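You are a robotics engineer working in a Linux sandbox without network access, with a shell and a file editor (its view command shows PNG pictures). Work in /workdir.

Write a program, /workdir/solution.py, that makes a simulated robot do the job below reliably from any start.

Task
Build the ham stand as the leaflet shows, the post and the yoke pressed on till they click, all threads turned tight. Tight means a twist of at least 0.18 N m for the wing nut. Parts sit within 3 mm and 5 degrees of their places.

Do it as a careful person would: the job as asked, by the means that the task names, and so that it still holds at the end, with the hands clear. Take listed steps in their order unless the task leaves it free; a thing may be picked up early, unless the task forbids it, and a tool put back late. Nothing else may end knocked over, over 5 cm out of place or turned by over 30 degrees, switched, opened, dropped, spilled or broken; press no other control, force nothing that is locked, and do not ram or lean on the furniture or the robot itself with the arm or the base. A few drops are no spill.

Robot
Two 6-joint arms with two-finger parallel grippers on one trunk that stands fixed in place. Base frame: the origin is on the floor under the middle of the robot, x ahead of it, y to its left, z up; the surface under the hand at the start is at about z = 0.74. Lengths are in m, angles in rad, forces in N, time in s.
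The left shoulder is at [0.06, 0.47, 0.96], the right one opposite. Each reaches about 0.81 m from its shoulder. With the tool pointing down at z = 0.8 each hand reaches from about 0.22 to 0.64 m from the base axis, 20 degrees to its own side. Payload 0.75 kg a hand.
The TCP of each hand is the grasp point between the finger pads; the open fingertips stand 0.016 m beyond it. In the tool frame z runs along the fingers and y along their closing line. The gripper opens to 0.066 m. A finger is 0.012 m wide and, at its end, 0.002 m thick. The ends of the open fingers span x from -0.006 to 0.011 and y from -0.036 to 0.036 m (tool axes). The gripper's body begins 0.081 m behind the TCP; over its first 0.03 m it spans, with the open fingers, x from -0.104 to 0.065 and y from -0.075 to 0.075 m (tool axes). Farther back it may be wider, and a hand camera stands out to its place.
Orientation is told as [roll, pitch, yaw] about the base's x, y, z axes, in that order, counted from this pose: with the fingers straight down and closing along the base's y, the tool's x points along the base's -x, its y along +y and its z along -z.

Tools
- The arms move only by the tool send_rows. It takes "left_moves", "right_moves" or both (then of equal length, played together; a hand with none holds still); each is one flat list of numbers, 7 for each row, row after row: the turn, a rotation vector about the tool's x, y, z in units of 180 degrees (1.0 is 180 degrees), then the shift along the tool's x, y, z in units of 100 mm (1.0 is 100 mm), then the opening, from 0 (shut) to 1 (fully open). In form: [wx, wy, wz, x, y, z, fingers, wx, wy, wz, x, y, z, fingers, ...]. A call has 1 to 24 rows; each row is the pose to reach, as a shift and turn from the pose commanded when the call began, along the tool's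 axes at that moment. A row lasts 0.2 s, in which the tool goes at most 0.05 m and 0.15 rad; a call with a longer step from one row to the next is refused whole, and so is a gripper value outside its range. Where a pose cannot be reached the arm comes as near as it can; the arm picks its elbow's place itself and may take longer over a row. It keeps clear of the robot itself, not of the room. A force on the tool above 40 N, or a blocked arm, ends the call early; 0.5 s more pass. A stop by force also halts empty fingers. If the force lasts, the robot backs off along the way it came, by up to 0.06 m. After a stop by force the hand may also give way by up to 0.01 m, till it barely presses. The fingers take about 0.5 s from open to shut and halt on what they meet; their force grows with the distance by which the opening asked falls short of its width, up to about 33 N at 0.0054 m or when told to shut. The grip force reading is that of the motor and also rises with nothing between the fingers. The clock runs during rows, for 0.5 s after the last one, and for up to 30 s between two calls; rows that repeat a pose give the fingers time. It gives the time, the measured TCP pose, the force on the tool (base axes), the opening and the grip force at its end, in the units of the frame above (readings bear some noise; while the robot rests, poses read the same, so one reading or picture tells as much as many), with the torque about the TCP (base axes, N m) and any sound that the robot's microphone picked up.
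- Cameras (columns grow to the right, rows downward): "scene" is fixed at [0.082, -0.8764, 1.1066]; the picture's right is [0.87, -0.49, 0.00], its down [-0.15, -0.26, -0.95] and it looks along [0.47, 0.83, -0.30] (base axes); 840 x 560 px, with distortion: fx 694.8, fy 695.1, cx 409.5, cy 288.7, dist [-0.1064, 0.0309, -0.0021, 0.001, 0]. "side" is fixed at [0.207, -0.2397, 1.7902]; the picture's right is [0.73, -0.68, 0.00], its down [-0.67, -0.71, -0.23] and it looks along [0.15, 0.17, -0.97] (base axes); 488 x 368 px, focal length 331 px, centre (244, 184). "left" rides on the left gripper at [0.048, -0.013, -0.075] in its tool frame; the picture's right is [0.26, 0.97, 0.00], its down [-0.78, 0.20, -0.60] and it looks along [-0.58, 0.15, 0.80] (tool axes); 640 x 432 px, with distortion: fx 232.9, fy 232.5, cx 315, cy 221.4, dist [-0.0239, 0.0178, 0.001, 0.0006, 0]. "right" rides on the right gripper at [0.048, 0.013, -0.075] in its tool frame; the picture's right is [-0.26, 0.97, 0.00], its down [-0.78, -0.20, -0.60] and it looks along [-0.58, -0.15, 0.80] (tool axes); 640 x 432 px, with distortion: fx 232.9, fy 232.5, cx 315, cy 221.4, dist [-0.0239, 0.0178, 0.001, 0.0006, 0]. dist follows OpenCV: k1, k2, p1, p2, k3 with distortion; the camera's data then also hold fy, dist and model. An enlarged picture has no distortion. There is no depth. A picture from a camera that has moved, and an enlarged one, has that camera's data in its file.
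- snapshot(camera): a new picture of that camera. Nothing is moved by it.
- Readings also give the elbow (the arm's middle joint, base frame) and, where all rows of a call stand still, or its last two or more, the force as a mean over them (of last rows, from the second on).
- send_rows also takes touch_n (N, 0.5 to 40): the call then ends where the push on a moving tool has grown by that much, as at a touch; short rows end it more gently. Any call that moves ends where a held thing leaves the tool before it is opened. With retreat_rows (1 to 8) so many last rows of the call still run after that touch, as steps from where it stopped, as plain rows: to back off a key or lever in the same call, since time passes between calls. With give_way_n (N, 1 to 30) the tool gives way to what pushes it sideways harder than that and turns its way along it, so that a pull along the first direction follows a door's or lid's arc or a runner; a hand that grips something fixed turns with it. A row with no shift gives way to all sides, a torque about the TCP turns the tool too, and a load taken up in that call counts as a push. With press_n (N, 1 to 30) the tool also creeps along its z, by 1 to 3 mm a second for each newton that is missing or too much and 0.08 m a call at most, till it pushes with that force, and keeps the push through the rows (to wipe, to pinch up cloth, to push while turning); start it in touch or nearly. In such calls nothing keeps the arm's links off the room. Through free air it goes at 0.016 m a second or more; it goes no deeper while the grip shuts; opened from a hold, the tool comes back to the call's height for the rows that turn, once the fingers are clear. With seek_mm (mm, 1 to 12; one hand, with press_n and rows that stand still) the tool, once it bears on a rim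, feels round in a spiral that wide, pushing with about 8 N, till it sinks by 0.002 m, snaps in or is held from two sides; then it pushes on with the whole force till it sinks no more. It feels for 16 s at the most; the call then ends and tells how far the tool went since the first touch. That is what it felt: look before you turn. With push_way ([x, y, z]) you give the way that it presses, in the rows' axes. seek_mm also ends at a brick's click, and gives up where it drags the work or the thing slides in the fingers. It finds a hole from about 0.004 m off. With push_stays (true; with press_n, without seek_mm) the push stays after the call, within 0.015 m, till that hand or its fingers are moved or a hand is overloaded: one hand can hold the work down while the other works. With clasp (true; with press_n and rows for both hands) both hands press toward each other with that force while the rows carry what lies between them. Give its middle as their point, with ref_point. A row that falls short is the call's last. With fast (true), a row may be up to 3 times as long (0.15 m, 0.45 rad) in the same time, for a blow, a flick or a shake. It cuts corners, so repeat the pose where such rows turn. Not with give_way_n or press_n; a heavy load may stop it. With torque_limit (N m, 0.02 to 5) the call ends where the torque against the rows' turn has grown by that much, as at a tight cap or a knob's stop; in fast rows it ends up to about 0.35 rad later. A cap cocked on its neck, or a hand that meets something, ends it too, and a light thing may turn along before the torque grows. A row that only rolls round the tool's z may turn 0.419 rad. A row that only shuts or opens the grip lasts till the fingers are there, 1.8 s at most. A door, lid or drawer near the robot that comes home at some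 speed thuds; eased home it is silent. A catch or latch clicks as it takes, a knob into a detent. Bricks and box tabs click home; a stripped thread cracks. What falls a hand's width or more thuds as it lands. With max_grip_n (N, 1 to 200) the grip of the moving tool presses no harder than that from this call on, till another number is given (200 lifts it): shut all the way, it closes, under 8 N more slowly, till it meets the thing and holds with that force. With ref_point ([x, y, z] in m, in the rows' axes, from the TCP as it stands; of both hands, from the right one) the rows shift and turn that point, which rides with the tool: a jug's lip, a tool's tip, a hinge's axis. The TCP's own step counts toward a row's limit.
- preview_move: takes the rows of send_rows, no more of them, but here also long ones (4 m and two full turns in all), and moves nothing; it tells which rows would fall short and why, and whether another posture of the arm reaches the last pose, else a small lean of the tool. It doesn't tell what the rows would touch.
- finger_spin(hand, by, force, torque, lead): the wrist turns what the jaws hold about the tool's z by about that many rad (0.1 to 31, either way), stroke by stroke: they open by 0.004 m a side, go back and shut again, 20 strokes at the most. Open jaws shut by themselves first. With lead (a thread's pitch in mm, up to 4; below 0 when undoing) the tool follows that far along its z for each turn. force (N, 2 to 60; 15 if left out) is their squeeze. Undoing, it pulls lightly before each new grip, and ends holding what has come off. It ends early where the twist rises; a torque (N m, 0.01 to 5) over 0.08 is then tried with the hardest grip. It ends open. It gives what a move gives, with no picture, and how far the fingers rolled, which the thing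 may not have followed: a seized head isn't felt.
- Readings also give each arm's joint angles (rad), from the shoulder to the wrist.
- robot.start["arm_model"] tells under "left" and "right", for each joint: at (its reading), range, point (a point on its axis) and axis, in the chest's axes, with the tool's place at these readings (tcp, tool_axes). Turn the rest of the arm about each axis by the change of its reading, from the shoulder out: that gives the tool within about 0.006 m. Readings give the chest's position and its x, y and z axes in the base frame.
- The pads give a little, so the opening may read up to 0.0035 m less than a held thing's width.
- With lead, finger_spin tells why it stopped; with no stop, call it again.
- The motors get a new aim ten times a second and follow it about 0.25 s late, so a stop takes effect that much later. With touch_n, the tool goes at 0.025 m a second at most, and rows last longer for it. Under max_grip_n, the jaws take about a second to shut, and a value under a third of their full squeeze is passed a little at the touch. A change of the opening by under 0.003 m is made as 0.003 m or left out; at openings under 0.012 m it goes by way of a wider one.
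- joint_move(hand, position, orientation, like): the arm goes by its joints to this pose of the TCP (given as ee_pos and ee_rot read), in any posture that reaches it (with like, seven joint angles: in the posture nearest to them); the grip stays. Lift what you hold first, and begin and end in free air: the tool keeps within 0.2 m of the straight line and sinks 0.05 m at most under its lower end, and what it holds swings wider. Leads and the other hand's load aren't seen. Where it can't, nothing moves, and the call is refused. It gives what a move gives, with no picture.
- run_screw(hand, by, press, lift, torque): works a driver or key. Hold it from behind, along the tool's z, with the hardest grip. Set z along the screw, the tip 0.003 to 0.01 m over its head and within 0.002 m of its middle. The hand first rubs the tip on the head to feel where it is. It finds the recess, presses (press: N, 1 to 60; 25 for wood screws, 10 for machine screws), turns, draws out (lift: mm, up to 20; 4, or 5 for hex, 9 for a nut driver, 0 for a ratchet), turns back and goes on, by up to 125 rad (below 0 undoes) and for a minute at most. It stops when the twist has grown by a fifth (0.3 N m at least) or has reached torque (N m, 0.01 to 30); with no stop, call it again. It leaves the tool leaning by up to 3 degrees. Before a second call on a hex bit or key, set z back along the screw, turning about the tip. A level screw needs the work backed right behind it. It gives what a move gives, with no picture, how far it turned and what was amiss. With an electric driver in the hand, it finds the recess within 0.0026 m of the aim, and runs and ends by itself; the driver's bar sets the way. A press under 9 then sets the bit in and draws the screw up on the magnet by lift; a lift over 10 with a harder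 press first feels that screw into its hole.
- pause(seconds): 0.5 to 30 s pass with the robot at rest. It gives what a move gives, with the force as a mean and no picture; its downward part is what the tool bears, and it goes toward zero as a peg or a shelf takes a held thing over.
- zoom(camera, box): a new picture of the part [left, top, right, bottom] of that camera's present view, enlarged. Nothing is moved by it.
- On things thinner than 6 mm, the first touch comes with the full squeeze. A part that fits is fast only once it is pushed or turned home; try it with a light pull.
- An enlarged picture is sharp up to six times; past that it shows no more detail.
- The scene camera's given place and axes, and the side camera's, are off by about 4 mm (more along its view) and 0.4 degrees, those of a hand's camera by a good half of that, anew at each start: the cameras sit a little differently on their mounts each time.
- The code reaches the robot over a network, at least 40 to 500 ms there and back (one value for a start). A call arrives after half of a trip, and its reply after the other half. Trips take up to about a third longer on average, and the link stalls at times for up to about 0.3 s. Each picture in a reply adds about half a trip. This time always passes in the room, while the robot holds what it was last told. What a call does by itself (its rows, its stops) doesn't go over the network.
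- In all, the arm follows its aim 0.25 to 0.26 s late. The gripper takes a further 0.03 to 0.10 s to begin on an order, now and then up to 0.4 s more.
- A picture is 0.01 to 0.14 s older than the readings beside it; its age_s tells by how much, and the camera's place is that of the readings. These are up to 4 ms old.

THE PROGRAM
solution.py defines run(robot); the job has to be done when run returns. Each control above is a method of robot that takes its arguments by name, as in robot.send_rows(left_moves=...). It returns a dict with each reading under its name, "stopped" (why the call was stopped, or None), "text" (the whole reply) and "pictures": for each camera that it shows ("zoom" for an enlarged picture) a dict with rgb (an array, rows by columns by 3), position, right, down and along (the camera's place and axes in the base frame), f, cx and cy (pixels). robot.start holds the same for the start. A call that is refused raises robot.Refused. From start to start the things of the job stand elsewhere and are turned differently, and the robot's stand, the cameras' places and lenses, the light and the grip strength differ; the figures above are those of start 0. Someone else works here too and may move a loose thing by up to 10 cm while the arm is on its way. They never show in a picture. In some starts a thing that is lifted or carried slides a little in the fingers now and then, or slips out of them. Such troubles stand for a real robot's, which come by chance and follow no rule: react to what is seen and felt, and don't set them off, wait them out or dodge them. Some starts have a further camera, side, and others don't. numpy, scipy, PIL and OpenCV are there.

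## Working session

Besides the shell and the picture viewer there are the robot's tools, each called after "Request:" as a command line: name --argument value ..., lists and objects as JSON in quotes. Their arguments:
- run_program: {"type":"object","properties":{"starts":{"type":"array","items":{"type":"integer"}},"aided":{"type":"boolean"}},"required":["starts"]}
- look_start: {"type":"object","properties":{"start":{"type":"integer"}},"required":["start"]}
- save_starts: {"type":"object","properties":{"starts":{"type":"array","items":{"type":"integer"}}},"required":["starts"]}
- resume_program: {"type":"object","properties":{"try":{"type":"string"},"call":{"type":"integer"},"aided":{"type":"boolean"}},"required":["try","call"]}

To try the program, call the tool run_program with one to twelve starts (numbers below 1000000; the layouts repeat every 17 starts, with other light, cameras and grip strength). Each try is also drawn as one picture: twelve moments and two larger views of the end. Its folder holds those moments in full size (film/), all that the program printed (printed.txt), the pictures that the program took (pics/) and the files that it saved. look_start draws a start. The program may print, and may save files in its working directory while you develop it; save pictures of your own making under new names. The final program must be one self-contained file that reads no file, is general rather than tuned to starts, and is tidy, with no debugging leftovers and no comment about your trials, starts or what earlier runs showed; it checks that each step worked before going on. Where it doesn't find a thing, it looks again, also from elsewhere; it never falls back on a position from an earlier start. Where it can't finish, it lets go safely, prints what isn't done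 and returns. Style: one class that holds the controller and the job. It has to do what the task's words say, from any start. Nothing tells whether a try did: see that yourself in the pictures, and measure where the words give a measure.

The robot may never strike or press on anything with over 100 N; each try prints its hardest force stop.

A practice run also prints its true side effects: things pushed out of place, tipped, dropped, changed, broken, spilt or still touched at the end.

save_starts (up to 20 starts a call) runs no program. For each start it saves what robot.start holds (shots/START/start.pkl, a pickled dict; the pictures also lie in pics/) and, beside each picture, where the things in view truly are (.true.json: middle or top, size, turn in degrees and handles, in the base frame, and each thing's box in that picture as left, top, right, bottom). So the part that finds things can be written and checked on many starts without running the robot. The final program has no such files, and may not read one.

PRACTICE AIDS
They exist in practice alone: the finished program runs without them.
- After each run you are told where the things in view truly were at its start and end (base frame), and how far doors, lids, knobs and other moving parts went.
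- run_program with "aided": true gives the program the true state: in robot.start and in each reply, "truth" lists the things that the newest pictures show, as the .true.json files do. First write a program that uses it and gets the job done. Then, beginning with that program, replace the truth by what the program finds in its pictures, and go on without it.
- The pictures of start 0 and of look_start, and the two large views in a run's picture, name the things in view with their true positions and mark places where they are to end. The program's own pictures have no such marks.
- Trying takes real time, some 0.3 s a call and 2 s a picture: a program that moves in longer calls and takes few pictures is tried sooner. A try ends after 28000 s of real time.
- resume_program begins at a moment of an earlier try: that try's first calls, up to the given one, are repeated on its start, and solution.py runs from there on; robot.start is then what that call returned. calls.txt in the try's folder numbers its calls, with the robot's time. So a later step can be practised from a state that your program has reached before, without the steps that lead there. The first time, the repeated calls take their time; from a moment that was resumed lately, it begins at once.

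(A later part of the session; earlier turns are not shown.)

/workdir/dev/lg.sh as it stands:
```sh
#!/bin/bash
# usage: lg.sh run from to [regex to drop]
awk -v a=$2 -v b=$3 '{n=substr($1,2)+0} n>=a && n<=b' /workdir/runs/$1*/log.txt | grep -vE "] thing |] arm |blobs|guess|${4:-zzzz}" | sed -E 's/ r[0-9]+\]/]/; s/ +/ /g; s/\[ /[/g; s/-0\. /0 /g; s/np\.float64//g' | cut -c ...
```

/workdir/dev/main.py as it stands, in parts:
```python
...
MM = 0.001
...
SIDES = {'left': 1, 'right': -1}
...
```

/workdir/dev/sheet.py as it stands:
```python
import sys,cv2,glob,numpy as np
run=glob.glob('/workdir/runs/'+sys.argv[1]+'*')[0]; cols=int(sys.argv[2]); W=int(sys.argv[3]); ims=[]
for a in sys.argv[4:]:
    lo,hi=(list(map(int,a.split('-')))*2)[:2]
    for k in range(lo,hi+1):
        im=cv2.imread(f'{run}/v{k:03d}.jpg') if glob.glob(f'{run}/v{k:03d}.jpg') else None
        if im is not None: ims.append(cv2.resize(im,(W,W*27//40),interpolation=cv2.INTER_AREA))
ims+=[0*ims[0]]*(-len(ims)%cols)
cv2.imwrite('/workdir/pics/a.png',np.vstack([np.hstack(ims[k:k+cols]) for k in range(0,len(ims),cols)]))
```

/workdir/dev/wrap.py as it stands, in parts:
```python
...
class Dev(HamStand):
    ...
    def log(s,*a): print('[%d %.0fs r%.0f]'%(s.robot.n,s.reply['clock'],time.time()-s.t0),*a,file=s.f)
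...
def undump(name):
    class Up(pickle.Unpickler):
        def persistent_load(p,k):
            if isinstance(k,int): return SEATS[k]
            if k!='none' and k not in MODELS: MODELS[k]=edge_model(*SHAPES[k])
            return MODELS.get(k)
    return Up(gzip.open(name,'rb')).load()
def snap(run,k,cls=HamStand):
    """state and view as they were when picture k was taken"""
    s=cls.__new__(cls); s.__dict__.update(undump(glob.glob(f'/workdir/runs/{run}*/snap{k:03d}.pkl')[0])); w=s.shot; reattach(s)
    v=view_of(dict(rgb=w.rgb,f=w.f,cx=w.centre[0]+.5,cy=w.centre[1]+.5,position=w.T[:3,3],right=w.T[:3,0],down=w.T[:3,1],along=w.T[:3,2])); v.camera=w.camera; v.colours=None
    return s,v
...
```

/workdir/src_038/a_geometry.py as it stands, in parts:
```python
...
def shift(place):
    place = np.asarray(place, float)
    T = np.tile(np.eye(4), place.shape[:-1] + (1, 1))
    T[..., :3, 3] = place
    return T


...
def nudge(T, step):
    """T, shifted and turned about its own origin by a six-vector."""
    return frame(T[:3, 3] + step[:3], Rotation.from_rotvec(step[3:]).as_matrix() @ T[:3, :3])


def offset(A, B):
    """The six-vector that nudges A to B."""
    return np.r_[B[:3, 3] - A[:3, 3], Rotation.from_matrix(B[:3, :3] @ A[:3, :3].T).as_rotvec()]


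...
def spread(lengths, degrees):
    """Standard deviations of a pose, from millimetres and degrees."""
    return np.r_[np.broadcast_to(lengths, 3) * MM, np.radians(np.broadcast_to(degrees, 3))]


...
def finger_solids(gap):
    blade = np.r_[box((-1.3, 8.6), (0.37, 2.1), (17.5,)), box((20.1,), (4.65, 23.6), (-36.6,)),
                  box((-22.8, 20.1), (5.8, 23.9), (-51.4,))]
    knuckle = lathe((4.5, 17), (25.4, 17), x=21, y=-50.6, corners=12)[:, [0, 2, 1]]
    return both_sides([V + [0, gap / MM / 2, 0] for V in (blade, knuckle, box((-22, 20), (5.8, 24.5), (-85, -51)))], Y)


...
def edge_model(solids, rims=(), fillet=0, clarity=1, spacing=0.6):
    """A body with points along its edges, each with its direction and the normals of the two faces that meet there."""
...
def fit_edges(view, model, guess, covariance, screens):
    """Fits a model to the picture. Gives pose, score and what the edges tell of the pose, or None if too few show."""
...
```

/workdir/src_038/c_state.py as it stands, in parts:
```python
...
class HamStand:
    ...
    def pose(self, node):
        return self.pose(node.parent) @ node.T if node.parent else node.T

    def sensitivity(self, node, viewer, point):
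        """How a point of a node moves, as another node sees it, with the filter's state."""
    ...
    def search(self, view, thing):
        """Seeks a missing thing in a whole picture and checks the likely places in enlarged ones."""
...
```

```bash
cd /workdir; cat > dev/y1.py <<'EOF'
import re,glob,sys,numpy as np
for f in sorted(sum((glob.glob(f'/workdir/runs/{r}*/log.txt') for r in sys.argv[1:]),[])):
    L=open(f).read().split('\n'); cur=None; out=[]
    for i,l in enumerate(L):
        if '> tighten' in l: cur=[]; out.append(cur); go=False
        if cur is None: continue
        if 'roll to -' in l: go=True
        if 'set_fast' in l or 'TROUBLE' in l: go=False
        if 'trim' in l and go:
            v=np.array(re.search(r'trim \[(.*?)\]',l).group(1).split(),float); cur.append('%.0f,%.0f'%tuple(v[:2])); go=False
    arms=[re.search(r'tool \[(.*?)\]',l).group(1).split()[:3] for l in L if '] arm ' in l][-2:]
    print(f.split('/')[-2],' | '.join(' '.join(c[:7]) for c in out).replace('-0','0'),arms)
EOF
python3 dev/y1.py 037 039; grep "fingers\b" runs/039_start169/log.txt | grep -v set_f; grep "] arm" runs/039_start169/log.txt
```

```text
037_start152 0,-1 1,-1 0,-2 1,0 -1,-2 0,-1 0,0 | 0,-1 0,0 0,-2 0,-1 0,0 1,0 0,-1 [['-1.31', '-0.15', '0.8'], ['-0.93', '-0.11', '0.21']]
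037_start153 0,0 1,0 0,0 1,0 0,0 0,0 0,0 | 0,-1 0,-1 0,-1 1,0 0,-1 0,-1 0,-1 [['-0.8', '-0.06', '0.3'], ['-1.06', '-0.07', '1.23']]
037_start154 0,-1 0,0 1,0 0,0 0,-1 0,-1 0,0 | 0,0 1,0 0,0 1,0 -1,0 0,0 0,-1 [['-0.7', '0.12', '-0.55'], ['-0.59', '-0.27', '0.22']]
037_start155 0,-1 -1,0 0,0 -1,-1 0,0 0,0 1,1 | 1,1 0,0 0,0 0,0 0,-1 0,0 -1,0 [['-1.1', '-0.17', '1.'], ['-0.52', '0.03', '0.06']]
037_start156  [['-0.55', '0.16', '-0.53'], ['-0.66', '0.07', '0.12']]
037_start157 0,1 0,-1 0,0 0,0 0,0 0,0 0,0 | 1,1 1,0 0,0 0,0 0,0 -1,0 0,1 [['-0.87', '-0.12', '0.06'], ['-0.7', '0.07', '-0.63']]
037_start158 1,0 0,0 1,0 1,-1 0,1 1,0 0,0 | 0,-1 0,0 0,0 1,0 0,-1 0,-1 1,0 [['-0.57', '-0.01', '-0.67'], ['-1.07', '-0.15', '0.18']]
037_start159 1,0 0,0 1,0 1,0 0,0 0,0 0,0 | -1,0 0,0 0,0 0,0 -1,0 -1,0 0,1 [['-0.53', '0.1', '-0.52'], ['-0.54', '-0.08', '-0.92']]
037_start160 0,0 1,0 1,0 1,0 1,-1 0,0 1,0 | 1,-1 1,0 0,0 1,0 0,0 1,0 1,0 [['-0.99', '-0.25', '-0.17'], ['-0.84', '0.1', '0.31']]
037_start161 -1,0 1,0 0,0 0,0 1,1 0,0 0,1 | 0,-1 1,0 1,0 0,-1 0,0 0,0 1,0 [['-0.7', '0.08', '-0.09'], ['-0.83', '0.13', '-0.16']]
037_start162 -1,0 0,0 -1,0 0,0 0,0 -1,0 -1,0 | 0,0 -1,0 0,-1 0,-1 0,0 0,-1 -1,0 [['-0.65', '0.06', '-0.42'], ['-1.04', '-0.18', '-0.87']]
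037_start163 1,0 1,0 1,1 1,1 0,0 0,0 1,0 | 0,-1 0,0 1,0 0,-1 0,-1 1,0 1,0 [['-0.9', '-0.26', '0.74'], ['-0.97', '-0.35', '-0.66']]
039_start169 -5,-2 -6,2 -7,-1 -8,-2 4,-5 10,-15 -8,-4 | -4,0 | -4,-2 -2,-1 -2,0 -2,-3 1,-4 -12,6 -1,2 [['-1.63', '-0.27', '2.05'], ['3.4', '-1.6', '-6.95']]
039_start171 0,0 1,0 1,0 1,0 0,0 1,0 1,0 | 0,-1 0,-1 1,0 0,0 0,-1 0,0 0,-1 [['-0.6', '-0.16', '-1.56'], ['-1.19', '-0.04', '0.39']]
039_start173 -1,-1 0,0 1,0 0,0 0,0 0,0 0,0 | 0,0 0,0 0,0 1,0 0,-1 0,0 -1,0 [['-0.61', '-0.02', '0.24'], ['-0.93', '-0.09', '0.66']]
039_start174 1,0 0,-2 1,-1 0,-1 1,0 0,-2 0,-2 | 0,-2 -1,-1 0,-1 1,0 0,0 0,-1 0,-1 [['-0.82', '-0.22', '-0.58'], ['-1.01', '0.03', '-0.64']]
039_start176  [['-0.4', '-0.2', '-0.23'], ['-0.97', '0.14', '1.14']]
039_start177  [['-0.31', '-0.42', '-1.03'], ['-1.15', '0.18', '0.62']]
039_start178 1,0 0,0 1,0 1,0 1,0 1,0 0,0 | 0,0 0,0 0,0 0,0 0,0 0,0 0,0 [['-0.97', '0.04', '1.04'], ['-0.85', '-0.08', '0.22']]
039_start179 0,0 1,-1 0,0 0,0 -1,0 1,-1 1,0 | 0,0 0,0 0,0 0,0 0,0 0,0 0,-1 [['-0.85', '-0.05', '0.6'], ['-0.38', '-0.42', '0.5']]
039_start180 0,0 0,1 0,0 0,0 0,0 1,0 0,0 | 0,-1 1,-1 0,0 1,0 1,-1 0,-1 0,0 [['-0.72', '0.02', '-0.57'], ['-0.7', '-0.15', '-1.25']]
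039_start181 0,0 1,0 1,-1 0,-2 0,-1 -1,-1 0,-1 | 1,-1 0,0 0,0 0,0 0,0 0,0 0,0 [['-0.93', '-0.04', '0.42'], ['-1.15', '-0.02', '0.88']]
039_start182 1,0 1,1 1,0 1,0 0,0 2,0 1,-1 | 0,-1 1,0 0,-1 1,-1 1,0 1,-1 0,0 [['-0.91', '-0.19', '0.05'], ['-0.88', '-0.23', '0.17']]
039_start183 0,0 1,1 0,0 -1,-1 0,-1 -1,0 -1,-1 | -2,-1 1,0 -1,-1 -1,-1 0,0 0,-1 0,-1 [['-1.19', '-0.18', '0.27'], ['-0.77', '-0.12', '-0.51']]
[8 10s r22] fingers ['0.61', '0.56'] [-3.01 -0.87  3.25  1.75 -2.27  3.48]
[27 35s r83] fingers ['0.51', '0.51'] [ 3.28  1.94  2.56 -2.84  0.79 -0.5 ]
[37 53s r119] arm left [-0.58  0.17 -0.13  0.96 -2.26 -2.51  0.    0.01 -0.02  0.03 -0.01  0.  ] base [-1.69 -1.19 -0.87  3.3   0.07 -0.63] tool [ 0.84 -0.57  0.34 -0.06 -1.54 -0.84]
[37 53s r119] arm right [ 0.87 -1.13  0.01 -4.06  2.63 -0.3   0.    0.1  -0.02 -0.03 -0.01  0.  ] base [ 1.78  0.42  1.22  0.26 -1.74  0.94] tool [-0.75  0.13 -0.32 10.54  2.17 -0.44]
[723 1247s r1902] arm left [-0.84 -0.03 -0.22  0.82 -1.99 -2.22  0.    0.   -0.04 -0.08 -0.16  0.  ] base [-4.42  0.04 -0.86  4.23  1.58 -0.92] tool [-1.63 -0.27  2.05 -1.7  -1.97 -0.71]
[723 1247s r1902] arm right [ 0.89 -0.27  0.31 -4.26  1.92  0.73  0.    0.01  0.07  0.25  0.42  0.  ] base [ 4.72  1.82  3.31 -6.71 -2.5   1.01] tool [ 3.4  -1.6  -6.95  0.36 -1.67 -0.64]
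```

```bash
cd /workdir; python3 dev/sheet.py 039_start169 3 560 416 419 423 427 431 439
```

```text
(no output)
```

View /workdir/pics/a.png

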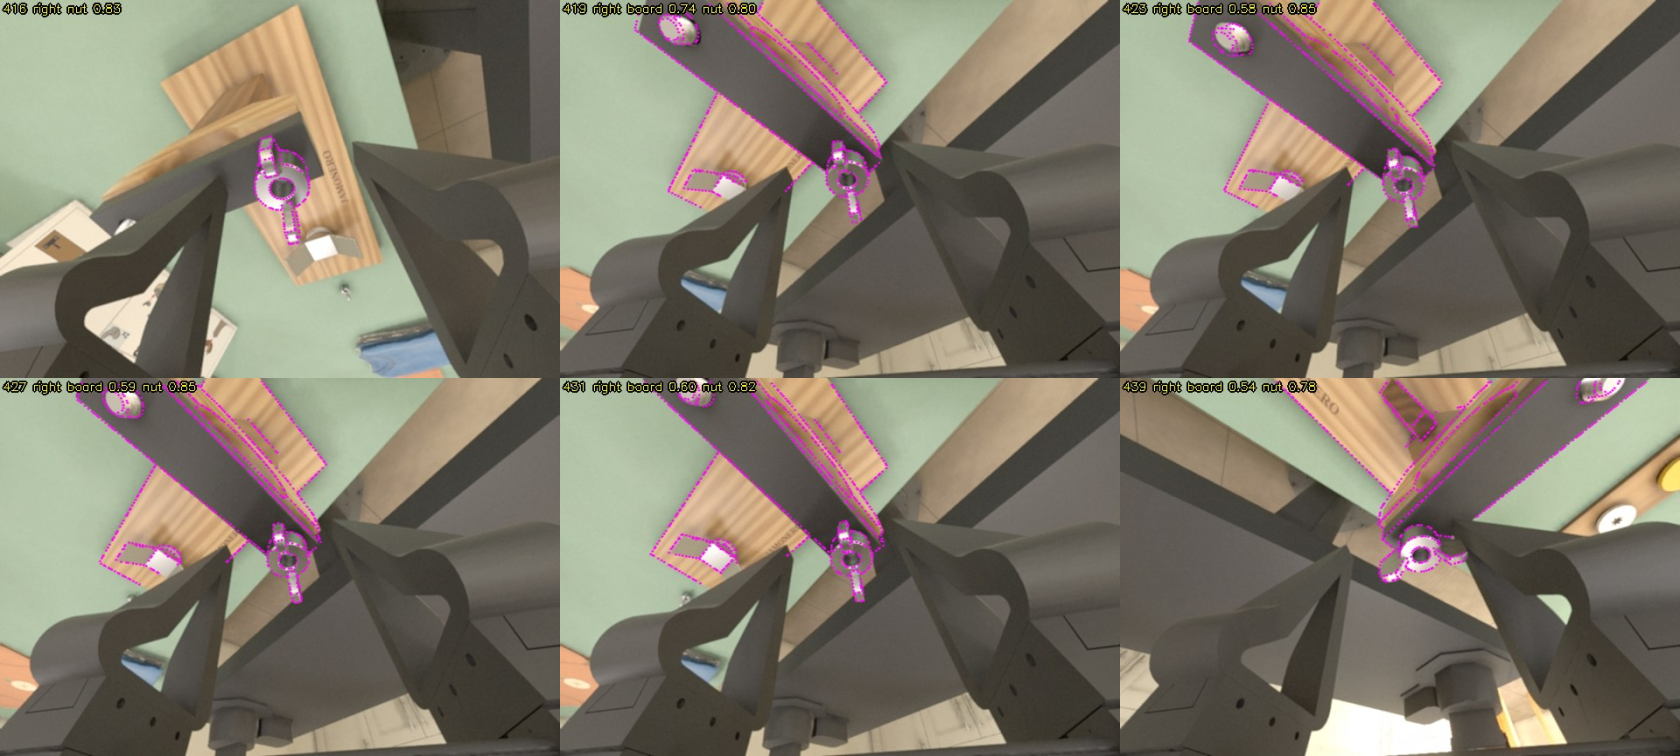

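```bash
cd /workdir; for f in runs/03[079]*/log.txt; do echo $(echo $f | cut -d/ -f2) $(grep "] fingers" $f | sed -E "s/.*fingers //; s/\] \[.*//"); done | awk '{printf "%s  ", $0} NR%2==0{print ""}' | tr -d "'[,"; python3 dev/sheet.py 039_start169 2 700 7 8 26 27
```

```text
030_start136 0.69 0.73 0.66 0.68  030_start137 0.71 0.73 0.59 0.64  
030_start138 0.78 0.78 0.78 0.77  030_start139 0.71 0.72 0.65 0.68  
030_start140 0.67 0.70 0.67 0.69  030_start142 0.71 0.72 0.69 0.70  
030_start144 0.72 0.76 0.75 0.74  030_start145 0.70 0.73 0.55 0.63  
030_start146 0.78 0.77 0.61 0.66  030_start148 0.76 0.76 0.66 0.66  
030_start150 0.67 0.72 0.63 0.66  030_start151 0.63 0.71 0.63 0.68  
037_start152 0.75 0.77 0.65 0.67  037_start153 0.64 0.70 0.75 0.77  
037_start154 0.70 0.72 0.78 0.76  037_start155 0.77 0.78 0.67 0.72  
037_start156 0.68 0.71 0.69 0.72  037_start157 0.69 0.71 0.62 0.67  
037_start158 0.68 0.71 0.74 0.74  037_start159 0.68 0.74 0.64 0.68  
037_start160 0.66 0.69 0.77 0.77  037_start161 0.75 0.74 0.83 0.81  
037_start162 0.75 0.72 0.69 0.69  037_start163 0.77 0.77 0.58 0.68  
039_start169 0.61 0.56 0.51 0.51  039_start171 0.65 0.73 0.75 0.75  
039_start173 0.71 0.73 0.69 0.71  039_start174 0.65 0.67 0.59 0.65  
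039_start176 0.73 0.74 0.74 0.74  039_start177 0.62 0.69 0.81 0.81  
039_start178 0.80 0.79 0.79 0.78  039_start179 0.72 0.73 0.77 0.75  
039_start180 0.69 0.72 0.65 0.67  039_start181 0.82 0.76 0.65 0.68  
039_start182 0.73 0.73 0.76 0.76  039_start183 0.79 0.79 0.66 0.70  
```

View /workdir/pics/a.png

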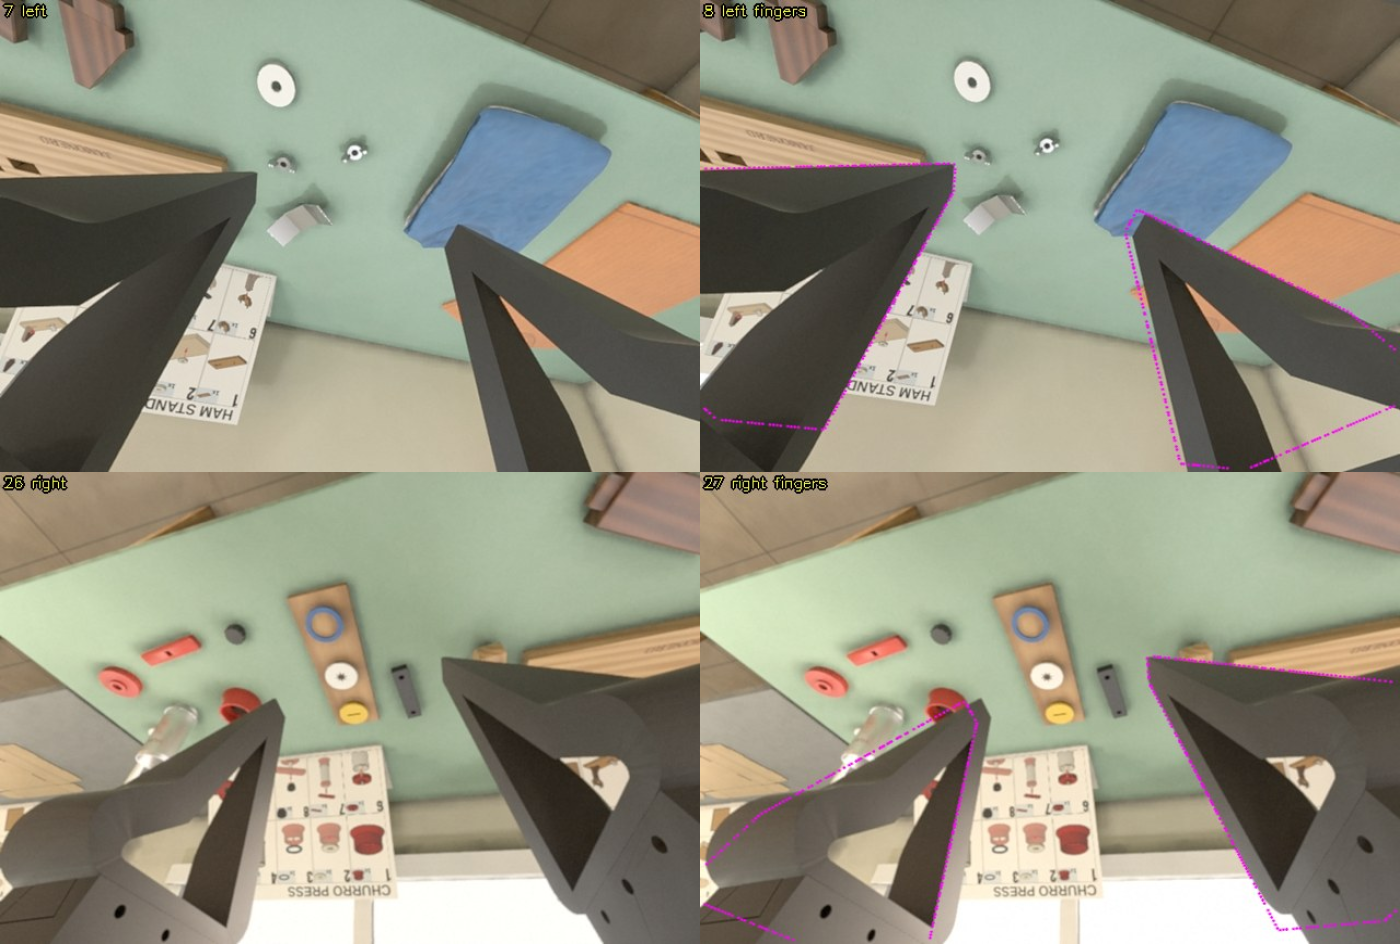

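```bash
cd /workdir/dev; cat > y2.py <<'EOF'
from wrap import *
import re
def trial(run,k):
    s,v=snap(run,k); arm=v.camera.arm
    blades = edge_model(finger_solids(arm.gap)[::3]); blades.crease[:] = False
    T=s.pose(arm.tool); A=s.sensitivity(arm.tool,arm.camera,T[:3,3]); C=A@s.P@A.T
    out=[]; rng=np.random.default_rng(1); root=np.linalg.cholesky(C)
    t0=time.time()
    for j in range(8):
        g=T if j==0 else nudge(T,root@rng.normal(size=6))
        f=fit_edges(v,blades,g,C,[]); d=offset(np.eye(4),inv(T)@f.T)
        out.append((f.score,(d*U).round(1)))
    print(run,k,'%.1fs'%(time.time()-t0),' '.join('%.2f'%o[0] for o in out),'first',out[0][1],'best',max(out,key=lambda o:o[0])[1],flush=True)
for run in ['039_start169','030_start145','037_start163','039_start174','030_start137','039_start177']:
    L=open(glob.glob(f'/workdir/runs/{run}*/log.txt')[0]).read()
    for k in re.findall(r'\[(\d+) \S+ \S+\] fingers',L): trial(run,int(k)-1)
EOF
python3 y2.py
```

```text
039_start169 7 0.5s 0.61 0.55 0.72 0.44 0.63 0.72 0.47 0.50 first [ 3.1  1.2 -2.7 -0.1  0.1 -0.2] best [ 3.9  1.7 -4.8 -0.2  0.1 -0.1]
039_start169 26 0.5s 0.51 0.52 0.51 0.50 0.51 0.40 0.52 0.51 first [-3.3 -2.2 -2.7  0.1 -0.1  0. ] best [-3.2 -2.3 -3.1  0.3  0.1 -0.1]
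030_start145 7 0.6s 0.70 0.68 0.72 0.70 0.68 0.52 0.71 0.68 first [-2.7 -0.3  0.8 -0.1 -0.1 -0. ] best [-2.7 -0.3  0.7 -0.2 -0.  -0.1]
030_start145 29 0.5s 0.55 0.55 0.51 0.55 0.54 0.40 0.50 0.55 first [-4.1 -2.8  3.3  0.1 -0.   0. ] best [-4.1 -2.8  3.3  0.1 -0.   0. ]
037_start163 7 0.5s 0.77 0.76 0.78 0.78 0.78 0.77 0.79 0.73 first [ 0.2 -1.5 -2.4 -0.1  0.1  0.1] best [ 0.2 -1.4 -2.1 -0.5  0.2 -0. ]
037_start163 26 0.6s 0.58 0.60 0.58 0.57 0.60 0.62 0.57 0.56 first [-3.2 -4.   3.8  0.2  0.  -0. ] best [-0.5 -1.6 -2.2  0.3  0.1 -0.2]
039_start174 7 0.5s 0.65 0.64 0.66 0.66 0.66 0.65 0.68 0.61 first [-0.6 -0.1  1.1 -0.1  0.1 -0. ] best [-0.8 -0.1  1.6 -0.5  0.2 -0.2]
039_start174 26 0.6s 0.59 0.61 0.56 0.56 0.57 0.58 0.51 0.57 first [-1.2 -0.6  2.1  0.2  0.  -0.1] best [-1.2 -0.6  2.1  0.3  0.2 -0.1]
030_start137 7 0.5s 0.71 0.70 0.72 0.72 0.71 0.40 0.72 0.69 first [-6.  -2.6  2.  -0.  -0.1  0. ] best [-6.1 -2.6  2.4 -0.3  0.1 -0.2]
030_start137 27 0.5s 0.59 0.54 0.59 0.60 0.54 0.55 0.56 0.60 first [-2.2 -2.4  3.7 -0.  -0.   0.2] best [-2.1 -2.4  3.7 -0.1 -0.   0.2]
039_start177 6 0.5s 0.62 0.60 0.63 0.63 0.63 0.54 0.64 0.60 first [-2.1  1.5  3.  -0.1  0.  -0. ] best [-2.3  1.5  3.8 -0.5  0.2 -0.2]
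039_start177 25 0.6s 0.81 0.80 0.80 0.81 0.79 0.80 0.79 0.80 first [ 0.1  0.  -2.9  0.1 -0.  -0.1] best [ 0.1  0.1 -2.9  0.  -0.  -0.1]
```

```bash
cd /workdir/dev; cat > y3.py <<'EOF'
from wrap import *
rows=[];tools=[];sc=[]
for d in sorted(glob.glob('/workdir/runs/03[079]*')):
    a=undump(sorted(glob.glob(d+'/snap*.pkl'))[0]); b=undump(sorted(glob.glob(d+'/state*.pkl'))[-1])
    for x,y in zip(a['arms'],b['arms']):
        e=offset(np.eye(4),inv(x.camera.T)@y.tool.T@y.camera.T)*U; rows.append(e); tools.append(offset(np.eye(4),y.tool.T)*U)
        if abs(e[:3]).max()>5.5 or abs(tools[-1][:3]).max()>1.7: print(d[-12:],x.name,e.round(1),tools[-1].round(1))
    sc.append(offset(np.eye(4),inv(a['cameras']['scene'].T)@b['cameras']['scene'].T)*U)
print('cam',np.mean(rows,0),np.std(rows,0)); print('tool',np.median(tools,0),1.48*np.median(abs(tools-np.median(tools,0)),0)); print('scene',np.mean(sc,0),np.std(sc,0))
EOF
python3 y3.py
```

```text
030_start137 left [ 3.5 -2.  -5.5  0.   0.1 -0. ] [-0.4 -0.3 -1.  -0.1 -0.  -0.1]
030_start146 right [-0.5 -0.8 -6.7 -0.1 -0.2 -0.2] [-0.7  0.5 -1.2  0.3  0.  -0.1]
037_start163 right [ 2.7  0.2 -5.5  0.   0.2  0.1] [-1.  -0.4 -0.7  0.  -0.  -0.1]
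039_start169 left [-3.1 -0.4  7.9 -0.2 -0.1 -0.1] [-1.6 -0.3  2.  -0.1 -0.1 -0. ]
039_start169 right [-1.9 -2.6 -7.5  0.   0.2 -0.3] [ 3.4 -1.6 -7.   0.  -0.1 -0. ]
cam [ 0.02  0.22 -0.77  0.03  0.01 -0.01] [1.62 1.55 3.05 0.15 0.12 0.16]
tool [-0.81 -0.1   0.09 -0.03  0.06 -0.02] [0.25 0.19 0.9  0.2  0.1  0.05]
scene [-0.57  0.05 -1.75 -0.05  0.01  0.01] [3.72 2.23 5.47 0.24 0.26 0.26]
```

```bash
cd /workdir/dev; cat > y2.py <<'EOF'
from wrap import *
import re
def trial(d,k,name):
    run=os.path.basename(d)
    s,v=snap(run,k); arm=v.camera.arm
    end=undump(sorted(glob.glob(d+'/state*.pkl'))[-1])['cameras'][name]
    blades = edge_model(finger_solids(arm.gap)[::3]); blades.crease[:] = False
    keep=blades.points[:,2]>-30*MM
    for key in ('points','steps','a','b','crease','fillet'): vars(blades)[key]=vars(blades)[key][keep]
    T=s.pose(arm.tool); s.P[arm.camera.at,arm.camera.at]=np.diag(spread((1.8,1.8,3.6),0.2)**2); A=s.sensitivity(arm.tool,arm.camera,T[:3,3]); C=A@s.P@A.T
    out=[]
    truth=v.T@inv(end.T)
    for j in (0,-4,4,-8,8):
        g=shift(j*MM*v.T[:3,2])@T
        f=fit_edges(v,blades,g,C,[]); e=(f.T-truth)[:3,3]@v.T[:3,:3]
        out.append((f.score,(e*1e3).round(1),(f.T-T)[:3,3]@v.T[:3,:3]*1e3))
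    best=max(out,key=lambda o:o[0])
    print(run[-3:],name[0],' '.join('%.2f'%o[0] for o in out),'first',out[0][1],'best',best[1],best[2].round(1),flush=True)
for d in sorted(glob.glob('/workdir/runs/03[079]*')):
    L=open(d+'/log.txt').read()
    for k,name in zip(re.findall(r'\[(\d+) \S+ \S+\] fingers',L),SIDES): trial(d,int(k)-1,name)
EOF
python3 y2.py | sed -E 's/ +/ /g' | awk '{printf "%s\n",$0}'
```

```text
136 l 0.96 0.96 0.96 0.96 0.96 first [-0. 0.2 -0.4] best [-0. -0.1 0.1] [ 0.1 -0. 2.3]
136 r 0.91 0.91 0.91 0.91 0.91 first [-0. 0.1 -0.2] best [-0. 0. -0.1] [2.6 0.1 2.3]
137 l 0.95 0.95 0.95 0.64 0.94 first [ 0. 0. -0.1] best [-0. -0.1 0.1] [-4. 2.9 4.9]
137 r 0.91 0.91 0.91 0.91 0.92 first [ 0. 0. -0.] best [ 0. -0.2 0.4] [-1.8 -0.3 5.2]
138 l 0.94 0.93 0.93 0.93 0.90 first [ 0.1 0.6 -1.2] best [ 0.1 0.6 -1.2] [ 1.5 0.3 -2.3]
138 r 0.92 0.92 0.90 0.92 0.88 first [-0. 0.3 -0.6] best [-0. 0.6 -1.3] [ 0.1 1.6 -3.2]
139 l 0.96 0.96 0.96 0.96 0.95 first [-0. 0.2 -0.3] best [-0. 0.3 -0.5] [ 1.1 -0.3 -0.2]
139 r 0.92 0.93 0.93 0.92 0.91 first [ 0.1 0. -0. ] best [ 0. 0.1 -0.3] [-1.2 0.5 0.7]
140 l 0.93 0.93 0.94 0.93 0.93 first [ 0. -0.1 0.1] best [ 0. -0.2 0.4] [-1.2 2.5 2.6]
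140 r 0.95 0.95 0.95 0.95 0.95 first [ 0. -0.2 0.3] best [ 0. -0.4 0.8] [ 2.8 -0.1 3.7]
142 l 0.94 0.93 0.94 0.93 0.93 first [ 0.1 0.4 -0.7] best [ 0.1 0.3 -0.5] [ 3. -0.3 1.1]
142 r 0.89 0.89 0.89 0.89 0.87 first [-0.1 0.5 -1.1] best [-0.1 0.7 -1.6] [ 2.3 1.2 -0.4]
144 l 0.93 0.93 0.94 0.93 0.93 first [ 0.2 1. -2. ] best [ 0.2 0.8 -1.6] [-0. -1.4 -0.7]
144 r 0.90 0.90 0.89 0.91 0.87 first [-0.1 0.5 -1. ] best [-0.1 0.9 -1.8] [-1.4 1.4 -1. ]
145 l 0.96 0.95 0.95 0.96 0.94 first [ 0. 0.1 -0.3] best [ 0. 0.3 -0.7] [-0.9 1.9 1.5]
145 r 0.88 0.88 0.88 0.87 0.87 first [-0. -0. 0.1] best [-0. -0. 0.1] [-1.7 1.8 5.5]
146 l 0.93 0.93 0.91 0.93 0.90 first [ 0.1 0.6 -1.1] best [ 0.1 0.6 -1.1] [-0.6 1.3 -3. ]
146 r 0.89 0.89 0.89 0.68 0.89 first [ 0. -0.2 0.3] best [ 0. -0.2 0.5] [1.5 1.5 6.5]
148 l 0.93 0.93 0.91 0.93 0.90 first [ 0. 0.3 -0.7] best [ 0.1 0.7 -1.5] [-0.1 2.2 -1.3]
148 r 0.88 0.88 0.88 0.88 0.87 first [-0.1 0.6 -1.3] best [-0. 0.4 -0.8] [ 1.4 -0.2 -1. ]
150 l 0.95 0.95 0.95 0.95 0.95 first [ 0.1 -0. 0.1] best [ 0.1 0.1 -0.2] [0. 2.4 3.7]
150 r 0.89 0.89 0.90 0.89 0.91 first [-0.2 1.2 -2.3] best [-0.1 0.7 -1.4] [ 1.2 -1.4 2.1]
151 l 0.96 0.96 0.97 0.96 0.97 first [ 0. 0.2 -0.4] best [ 0. -0.1 0.3] [-0.4 -1.7 4.1]
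151 r 0.94 0.93 0.94 0.93 0.93 first [-0. 0.1 -0.2] best [-0. 0. -0.1] [-1.7 -0.5 2.7]
152 l 0.96 0.95 0.94 0.95 0.92 first [ 0.2 0.6 -1.3] best [ 0.2 0.6 -1.3] [ 0.8 1.3 -0.4]
152 r 0.91 0.91 0.92 0.90 0.91 first [-0. 0.2 -0.4] best [-0. 0.1 -0.1] [-2.9 -0.1 2.9]
153 l 0.96 0.96 0.96 0.95 0.94 first [-0. 0.1 -0.2] best [-0. -0.1 0.2] [1.7 1.7 4.5]
153 r 0.93 0.92 0.92 0.92 0.89 first [-0.1 0.6 -1.2] best [-0.1 0.6 -1.2] [ 4.4 1.7 -1.4]
154 l 0.97 0.97 0.97 0.97 0.97 first [ 0. 0.1 -0.2] best [ 0. 0. -0.1] [-0.5 -0.1 1.2]
154 r 0.91 0.92 0.88 0.92 0.87 first [-0. -0. -0.1] best [-0.1 0.6 -1.4] [-2.1 2. -2. ]
155 l 0.96 0.96 0.96 0.96 0.95 first [ 0. 1. -1.9] best [ 0. 0.9 -1.7] [ 0.4 -0.2 -0.2]
155 r 0.95 0.95 0.95 0.95 0.95 first [ 0. 0.1 -0.2] best [ 0. -0. 0.1] [-1.7 0.9 4. ]
156 l 0.96 0.96 0.96 0.96 0.95 first [ 0. 0. -0.] best [ 0. -0.1 0.2] [-0. 1.9 2.6]
156 r 0.94 0.94 0.94 0.94 0.93 first [-0. 0.4 -0.8] best [-0. 0.4 -0.8] [-0.3 -2.2 0.3]
157 l 0.93 0.93 0.92 0.93 0.90 first [-0. -0. 0.1] best [-0. 0.1 -0.2] [0.3 2.2 0.8]
157 r 0.89 0.90 0.90 0.90 0.90 first [ 0. 0. -0.] best [ 0. -0.1 0.3] [2.6 0.2 3.5]
158 l 0.95 0.95 0.95 0.95 0.95 first [-0. 0. 0.1] best [-0.1 -0.1 0.3] [-2.7 -0.5 1.7]
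158 r 0.92 0.92 0.92 0.92 0.90 first [-0.1 0.8 -1.6] best [-0.1 0.5 -1. ] [-0.6 -0.6 -2.3]
159 l 0.95 0.95 0.95 0.95 0.95 first [ 0. 0.1 -0.3] best [ 0. -0. -0.] [-0.2 1.8 4.4]
159 r 0.93 0.93 0.92 0.92 0.91 first [ 0. -0. -0.] best [ 0. 0.2 -0.4] [-2.2 1.4 2.3]
160 l 0.95 0.94 0.95 0.94 0.93 first [-0. 0.1 -0.1] best [-0. 0.1 -0.1] [-1. -0.5 0.4]
160 r 0.91 0.91 0.89 0.91 0.89 first [-0.1 -0. -0.1] best [-0.1 0.5 -1.3] [-0. 2.6 -2.6]
161 l 0.95 0.95 0.95 0.95 0.93 first [ 0. 0.2 -0.4] best [ 0. 0.2 -0.4] [-0.6 1.4 -0.8]
161 r 0.91 0.92 0.88 0.94 0.55 first [-0. -0.4 0.8] best [-0. 0.3 -0.7] [ 1. 4.3 -4. ]
162 l 0.95 0.95 0.95 0.95 0.94 first [ 0. 0.1 -0.3] best [ 0. 0.3 -0.6] [-2.3 -0.2 -2.3]
162 r 0.91 0.91 0.91 0.91 0.90 first [-0.1 0.3 -0.6] best [-0.1 0.1 -0.3] [ 0.5 -0.7 -0.8]
163 l 0.90 0.90 0.88 0.91 0.88 first [ 0. -0.1 0. ] best [ 0.1 0.5 -1.1] [-1.2 1.4 -3.3]
163 r 0.90 0.89 0.91 0.90 0.89 first [-0. 0.1 -0.4] best [-0. -0.1 0. ] [-3.2 1. 5.6]
169 l 0.87 0.90 0.86 0.92 0.68 first [ 0.2 0.6 -1.5] best [ 0.4 1.4 -3.1] [ 3. 1.4 -8.5]
169 r 0.93 0.68 0.93 0.92 0.93 first [ 2.7 -2.4 9.8] best [ 2.7 -2.5 10.2] [ 1.8 1.9 10.3]
171 l 0.96 0.96 0.96 0.95 0.96 first [-0. 0.1 -0.3] best [ 0. -0.1 0.1] [ 0.5 -0.9 4.4]
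171 r 0.90 0.90 0.89 0.91 0.87 first [-0.1 0.6 -1.3] best [-0.1 0.8 -1.8] [ 2.1 1.3 -3.7]
173 l 0.96 0.96 0.96 0.96 0.96 first [ 0. 0.1 -0.1] best [ 0. -0. 0.1] [-1.1 1.7 4.1]
173 r 0.91 0.91 0.90 0.91 0.88 first [ 0. 0.3 -0.6] best [ 0. 0.5 -1.2] [3.5 1.3 0.3]
174 l 0.92 0.93 0.92 0.92 0.93 first [ 0. 0. -0.] best [ 0. 0.1 -0.2] [-0.2 -0.1 1.1]
174 r 0.92 0.92 0.92 0.92 0.92 first [-0. -0.1 0.1] best [-0. -0.2 0.4] [-0.3 -0.4 2.9]
176 l 0.95 0.95 0.94 0.95 0.92 first [ 0. -0. 0.1] best [ 0. -0. 0.1] [-1.6 3.9 1.5]
176 r 0.92 0.92 0.92 0.93 0.91 first [-0.1 0.8 -1.7] best [-0.1 1. -2.1] [-1.6 -0.3 -0.9]
177 l 0.96 0.96 0.97 0.96 0.97 first [ 0. -0. 0.1] best [ 0. -0.3 0.7] [ 0.9 -0.2 4.6]
177 r 0.93 0.94 0.91 0.94 0.90 first [-0. 0.2 -0.5] best [-0. 0.5 -1.1] [-0. 2.2 -3.5]
178 l 0.94 0.94 0.94 0.94 0.92 first [ 0.1 0.7 -1.5] best [ 0.1 0.9 -1.8] [ 0.4 -0.4 -3. ]
178 r 0.91 0.91 0.89 0.92 0.89 first [-0. 0. -0.1] best [-0. 0.5 -1.1] [ 0.1 2.2 -3.2]
179 l 0.93 0.91 0.93 0.92 0.93 first [ 0.1 0.3 -0.7] best [-0. -0. 0.1] [-1.7 -1.7 -0.1]
179 r 0.87 0.88 0.85 0.88 0.84 first [-0.1 0.3 -0.7] best [-0.1 0.5 -1. ] [ 0.1 0.4 -4.9]
180 l 0.96 0.95 0.96 0.95 0.95 first [ 0. 0. -0.] best [ 0. -0. 0.2] [-3.6 1.9 3.5]
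180 r 0.90 0.90 0.90 0.89 0.89 first [-0. -0. -0.1] best [ 0. -0.2 0.3] [-1.2 -0.5 1.9]
181 l 0.93 0.93 0.93 0.93 0.91 first [ 0.1 0.6 -1.3] best [ 0.1 0.8 -1.6] [-1.2 -1.1 -6. ]
181 r 0.87 0.86 0.87 0.86 0.88 first [-0.1 0.9 -1.8] best [-0.1 0.7 -1.3] [-1.5 -1.5 0.2]
182 l 0.93 0.93 0.91 0.93 0.90 first [ 0. 0.1 -0.1] best [ 0.1 0.4 -0.7] [-1.1 2.6 -0.4]
182 r 0.92 0.93 0.93 0.93 0.89 first [-0. 0.6 -1.4] best [-0. 0.9 -1.8] [-0.5 0.4 -3.1]
183 l 0.94 0.95 0.92 0.95 0.91 first [ 0. 0.3 -0.5] best [ 0.1 0.7 -1.3] [ 0.3 1.1 -3.5]
183 r 0.92 0.93 0.93 0.93 0.93 first [-0. 0.3 -0.6] best [-0. 0.2 -0.4] [ 0.6 -2.1 2.2]
```

```bash
cd /workdir; dev/lg.sh 039_start176 296 322 "follow" 150; python3 dev/sheet.py 039_start176 3 560 306 309 310 316 319 322
```

```text
[296 609s] centre 0.0
[296 609s] set_fast ('post', array([0., 0., 0., 0., 0., 0.]))
[296 609s] > pick brace left g47 seat 0 goal [0.4 0.18 0.76] lean 50
[300 625s] v300 left brace 0.76 n 406 d [-0.6 0.1 0.1 -0.1 0.1 0.2] m2 1 
[302 628s] v302 left brace 0.77 n 426 d [-0.2 0 0.2 0 0. 0 ] m2 0 
[304 630s] v304 left brace 0.59 0.73 n 437 d [-0.6 0.5 0.2 0 0. 0.1] m2 0 MOVED
[304 630s] trim [-0.1 1. -0.8 0. -0.1 0.4] -> ok
[305 633s] set_fingers left ask 0.0 gap 54.8 F 27.2
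[307 635s] v307 left brace 0.78 n 427 d [0 0.1 -0.1 0. 0.1 0.3] m2 0 
[307 635s] > set_down brace
[310 643s] v310 left brace 0.78 n 422 d [0 0. 0. 0 0 0.] m2 0 
[311 643s] v311 left board 0.95 n 57 d [-0.1 -0.2 0.2 0 0 0 ] m2 0 
[311 643s] v311 left nut 0.81 n 120 d [0.2 0.1 0.1 0. 0. 0 ] m2 1 
[315 650s] set_fingers left ask 66.0 gap 65.8 F 0.0
[317 653s] v317 left brace 0.82 n 416 d [0.8 -1.3 -0.1 -0.1 0 0.2] m2 1 
[317 653s] > pick brace left g43 seat 0 goal [0.42 0.12 0.76] lean 0
[319 661s] v319 left brace 0.12 0.22 n 359 d [3.5 1.6 0.3 0.1 -0.3 0 ] REJ 
[319 661s] TROUBLE the brace is not where it was [('step', 1884), ('mount', 1823), ('carry', 1788), ('pick', 1478), ('reach', 1445), ('confirm', 1431)
[321 663s] > find brace
[322 663s] v322 left board 0.95 n 167 d [1.7 -0.6 2. -0.2 -0.1 0.1] m2 0 
```

View /workdir/pics/a.png

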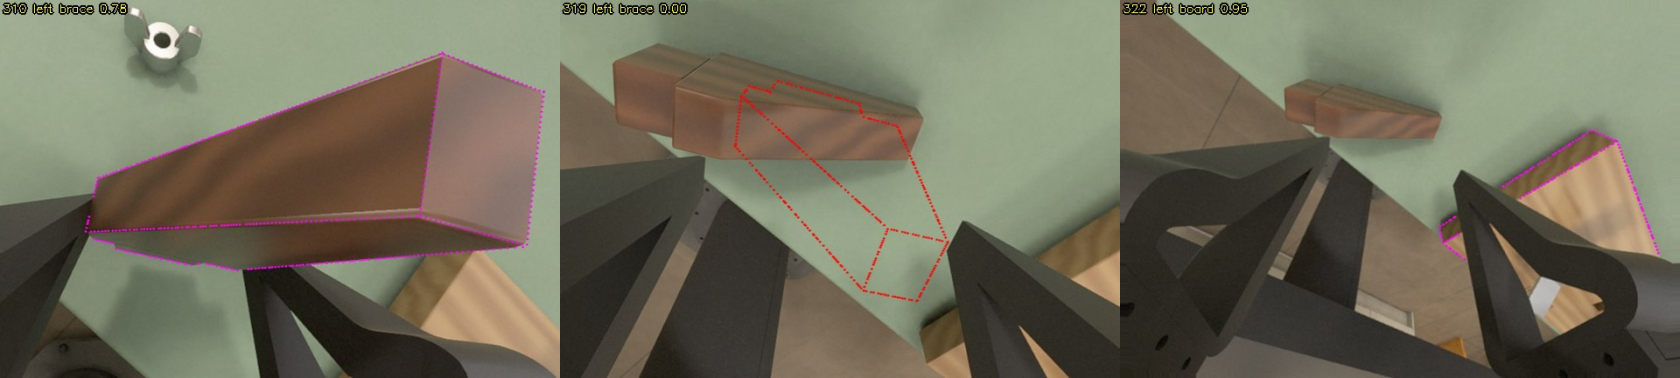

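```bash
cd /workdir; awk '{n=substr($1,2)+0} n>=232 && n<=262' runs/039_start177/log.txt | grep -v follow | cut -c1-150 | head -60; ls runs/039_start177/v2[3-5]*.jpg | xargs -n1 basename | tr '\n' ' '; python3 dev/sheet.py 039_start177 3 560 235 238 239 241 242 244
```

```text
[232 436s r630]    v232 left board 0.96 n 188 d [ 0.3  0.1 -0.   0.  -0.1 -0. ] m2 1 
[232 436s r630]    v232 left cradle 0.96 n 390 d [-0.2  0.4  0.1 -0.1 -0.1  0. ] m2 2 
[232 436s r630]    set_fast ('cradle', array([-0.3, -0.1,  0. ,  0.1, -0.1, -0.1]))
[232 436s r647] > pick post right g67 seat 1 goal [ 0.42 -0.2   0.77] lean 35
[235 458s r664]    v235 right post 0.19 0.15 n 517 d [ 1.3  1.6  1.   0.1 -0.1  0.3] REJ 
[235 458s r664] TROUBLE the post is not where it was [('step', 1884), ('mount', 1823), ('carry', 1788), ('pick', 1478), ('reach', 1445), ('confirm', 1
[237 461s r665] > find post
[238 461s r666]    v238 right board 0.88 n 42 d [-0.3 -1.1 -2.1 -0.1  0.1 -0. ] m2 4 
[238 461s r666]   blobs v238 post []
[238 461s r666]    v238 right yoke 0.78 n 33 d [ 0.5  0.1  0.9 -0.1 -0.2  0.1] m2 2 
[238 461s r667]    v238 right bar 0.65 0.64 n 49 d [ 1.6 -1.4 -0.2 -0.  -0.  -3. ] m2 6 
[240 467s r672]    v240 right board 0.78 n 351 d [ 0.  -0.1  0.   0.   0.  -0.1] m2 0 
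[240 467s r673]   blobs v240 post [(0.9, [0.45, -0.41])]
[241 467s r674]    guess v241 post [ 0.45 -0.41] 0.43 620
[241 467s r674]    guess v241 post [ 0.36 -0.52] 0.36 620
[241 467s r675]    guess v241 post [ 0.38 -0.52] 0.36 625
[241 467s r675]    guess v241 post [ 0.42 -0.4 ] 0.43 615
[241 467s r675]    guess v241 post [ 0.35 -0.5 ] 0.36 631
[241 467s r675]    guess v241 post [ 0.46 -0.43] 0.44 618
[241 467s r675]    v240 right yoke 0.74 n 58 d [-0.4 -0.5 -0.5  0.   0.  -0.1] m2 2 
[241 467s r675]    v240 right bar 0.85 n 86 d [ 0.1 -0.4  0.  -0.   0.  -0.1] m2 1 
[243 472s r679]    v243 right board 0.92 n 172 d [ 0.9 -0.3  0.2 -0.  -0.1 -0.1] m2 0 
[243 472s r680]   blobs v243 post [(0.91, [0.44, -0.41])]
[244 472s r681]    guess v244 post [ 0.44 -0.41] 0.40 600
[244 472s r681]    guess v244 post [ 0.36 -0.51] 0.31 594
[244 472s r682]    guess v244 post [ 0.37 -0.52] 0.28 603
[244 472s r682]    guess v244 post [ 0.42 -0.39] 0.39 591
[244 472s r682]    v243 right yoke 0.72 n 73 d [-0.3  0.3 -0.6  0.   0.   0. ] m2 2 
[244 472s r682]    v243 right bar 0.78 n 98 d [-0.3 -0.2  0.1 -0.   0.  -0.1] m2 1 
[246 479s r688]    v246 right board 0.97 n 130 d [-0.4 -0.7 -0.  -0.   0.1 -0. ] m2 1 
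[246 479s r688]   blobs v246 post []
[246 479s r688]    v246 right brace 0.82 n 28 d [-0.3  0.1 -0.6 -0.1  0.   0.1] m2 5 
[246 479s r688]    v246 right yoke 0.70 0.69 n 131 d [-0.1  1.  -0.5  0.   0.   0.1] m2 2 
[246 479s r688]    v246 right bar 0.88 n 97 d [-0.1 -0.1  0.1 -0.   0.  -0.1] m2 2 
[248 484s r695]    v248 right board 0.95 n 23 d [ 0.7 -0.2  0.   0.  -0.  -0.1] m2 3 
[248 484s r695]   blobs v248 post []
[248 484s r695]    v248 right yoke 0.83 n 93 d [-0.3 -0.3 -0.2  0.   0.  -0.1] m2 2 
[250 488s r701]    v250 right board 0.83 n 442 d [-1.3  0.7  0.1  0.   0.1  0.1] m2 1 
[250 488s r701]   blobs v250 post []
[250 488s r701]    v250 right brace 0.73 n 44 d [-0.6  0.5 -0.1 -0.   0.   0.1] m2 1 
[250 488s r701]    v250 right yoke 0.75 n 54 d [-0.1 -0.2  0.2 -0.  -0.  -0. ] m2 0 
[250 488s r701]    v250 right bar 0.86 n 87 d [ 0.   0.2 -0.1  0.  -0.  -0. ] m2 2 
[250 488s r702]    v250 right nut 0.45 0.48 n 40 d [ 0.2 -0.2 -0.2 -0.  -0.  -0. ] m2 1 
[252 492s r706]    v252 right board 0.84 n 286 d [-0.5 -2.2 -0.9 -0.2  0.1 -0.1] m2 2 
[252 492s r707]   blobs v252 post [(0.9, [0.44, -0.41])]
[253 492s r708]    guess v253 post [ 0.44 -0.41] 0.39 671
[253 492s r709]    guess v253 post [ 0.36 -0.52] 0.34 678
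[253 492s r709]    guess v253 post [ 0.42 -0.4 ] 0.39 679
[253 492s r710]    guess v253 post [ 0.38 -0.52] 0.34 680
[253 492s r710]    guess v253 post [ 0.35 -0.5 ] 0.34 677
[253 492s r711]    guess v253 post [ 0.46 -0.43] 0.38 669
[253 492s r711]    v252 right yoke 0.77 n 71 d [-0.4 -0.3 -0.2  0.   0.  -0.1] m2 1 
[253 492s r711]    v252 right bar 0.82 n 115 d [-0.2  0.1  0.   0.   0.  -0.1] m2 1 
[255 498s r715]   blobs v255 post []
[255 498s r716]    v255 right yoke 0.80 n 100 d [ 0.4  0.9  0.   0.1 -0.1  0. ] m2 1 
[257 502s r720]    v257 right board 0.91 n 373 d [-0.5  1.   0.6  0.1  0.  -0. ] m2 1 
[257 502s r720]   blobs v257 post []
[257 502s r720]    v257 right bar 0.85 n 103 d [ 0.1  0.1 -0.1 -0.  -0.  -0. ] m2 2 
[257 502s r720]    v257 right nut 0.85 n 27 d [-0.1  0.   0.1  0.   0.  -0. ] m2 2 
[257 502s r720]    v257 right nut 0.71 n 41 d [ 0.4 -0.2 -0.5 -0.  -0.  -0.1] m2 2 
v232.jpg v235.jpg v238.jpg v240.jpg v241.jpg v243.jpg v244.jpg v246.jpg v248.jpg v250.jpg v252.jpg v253.jpg v255.jpg v257.jpg v259.jpg 
```

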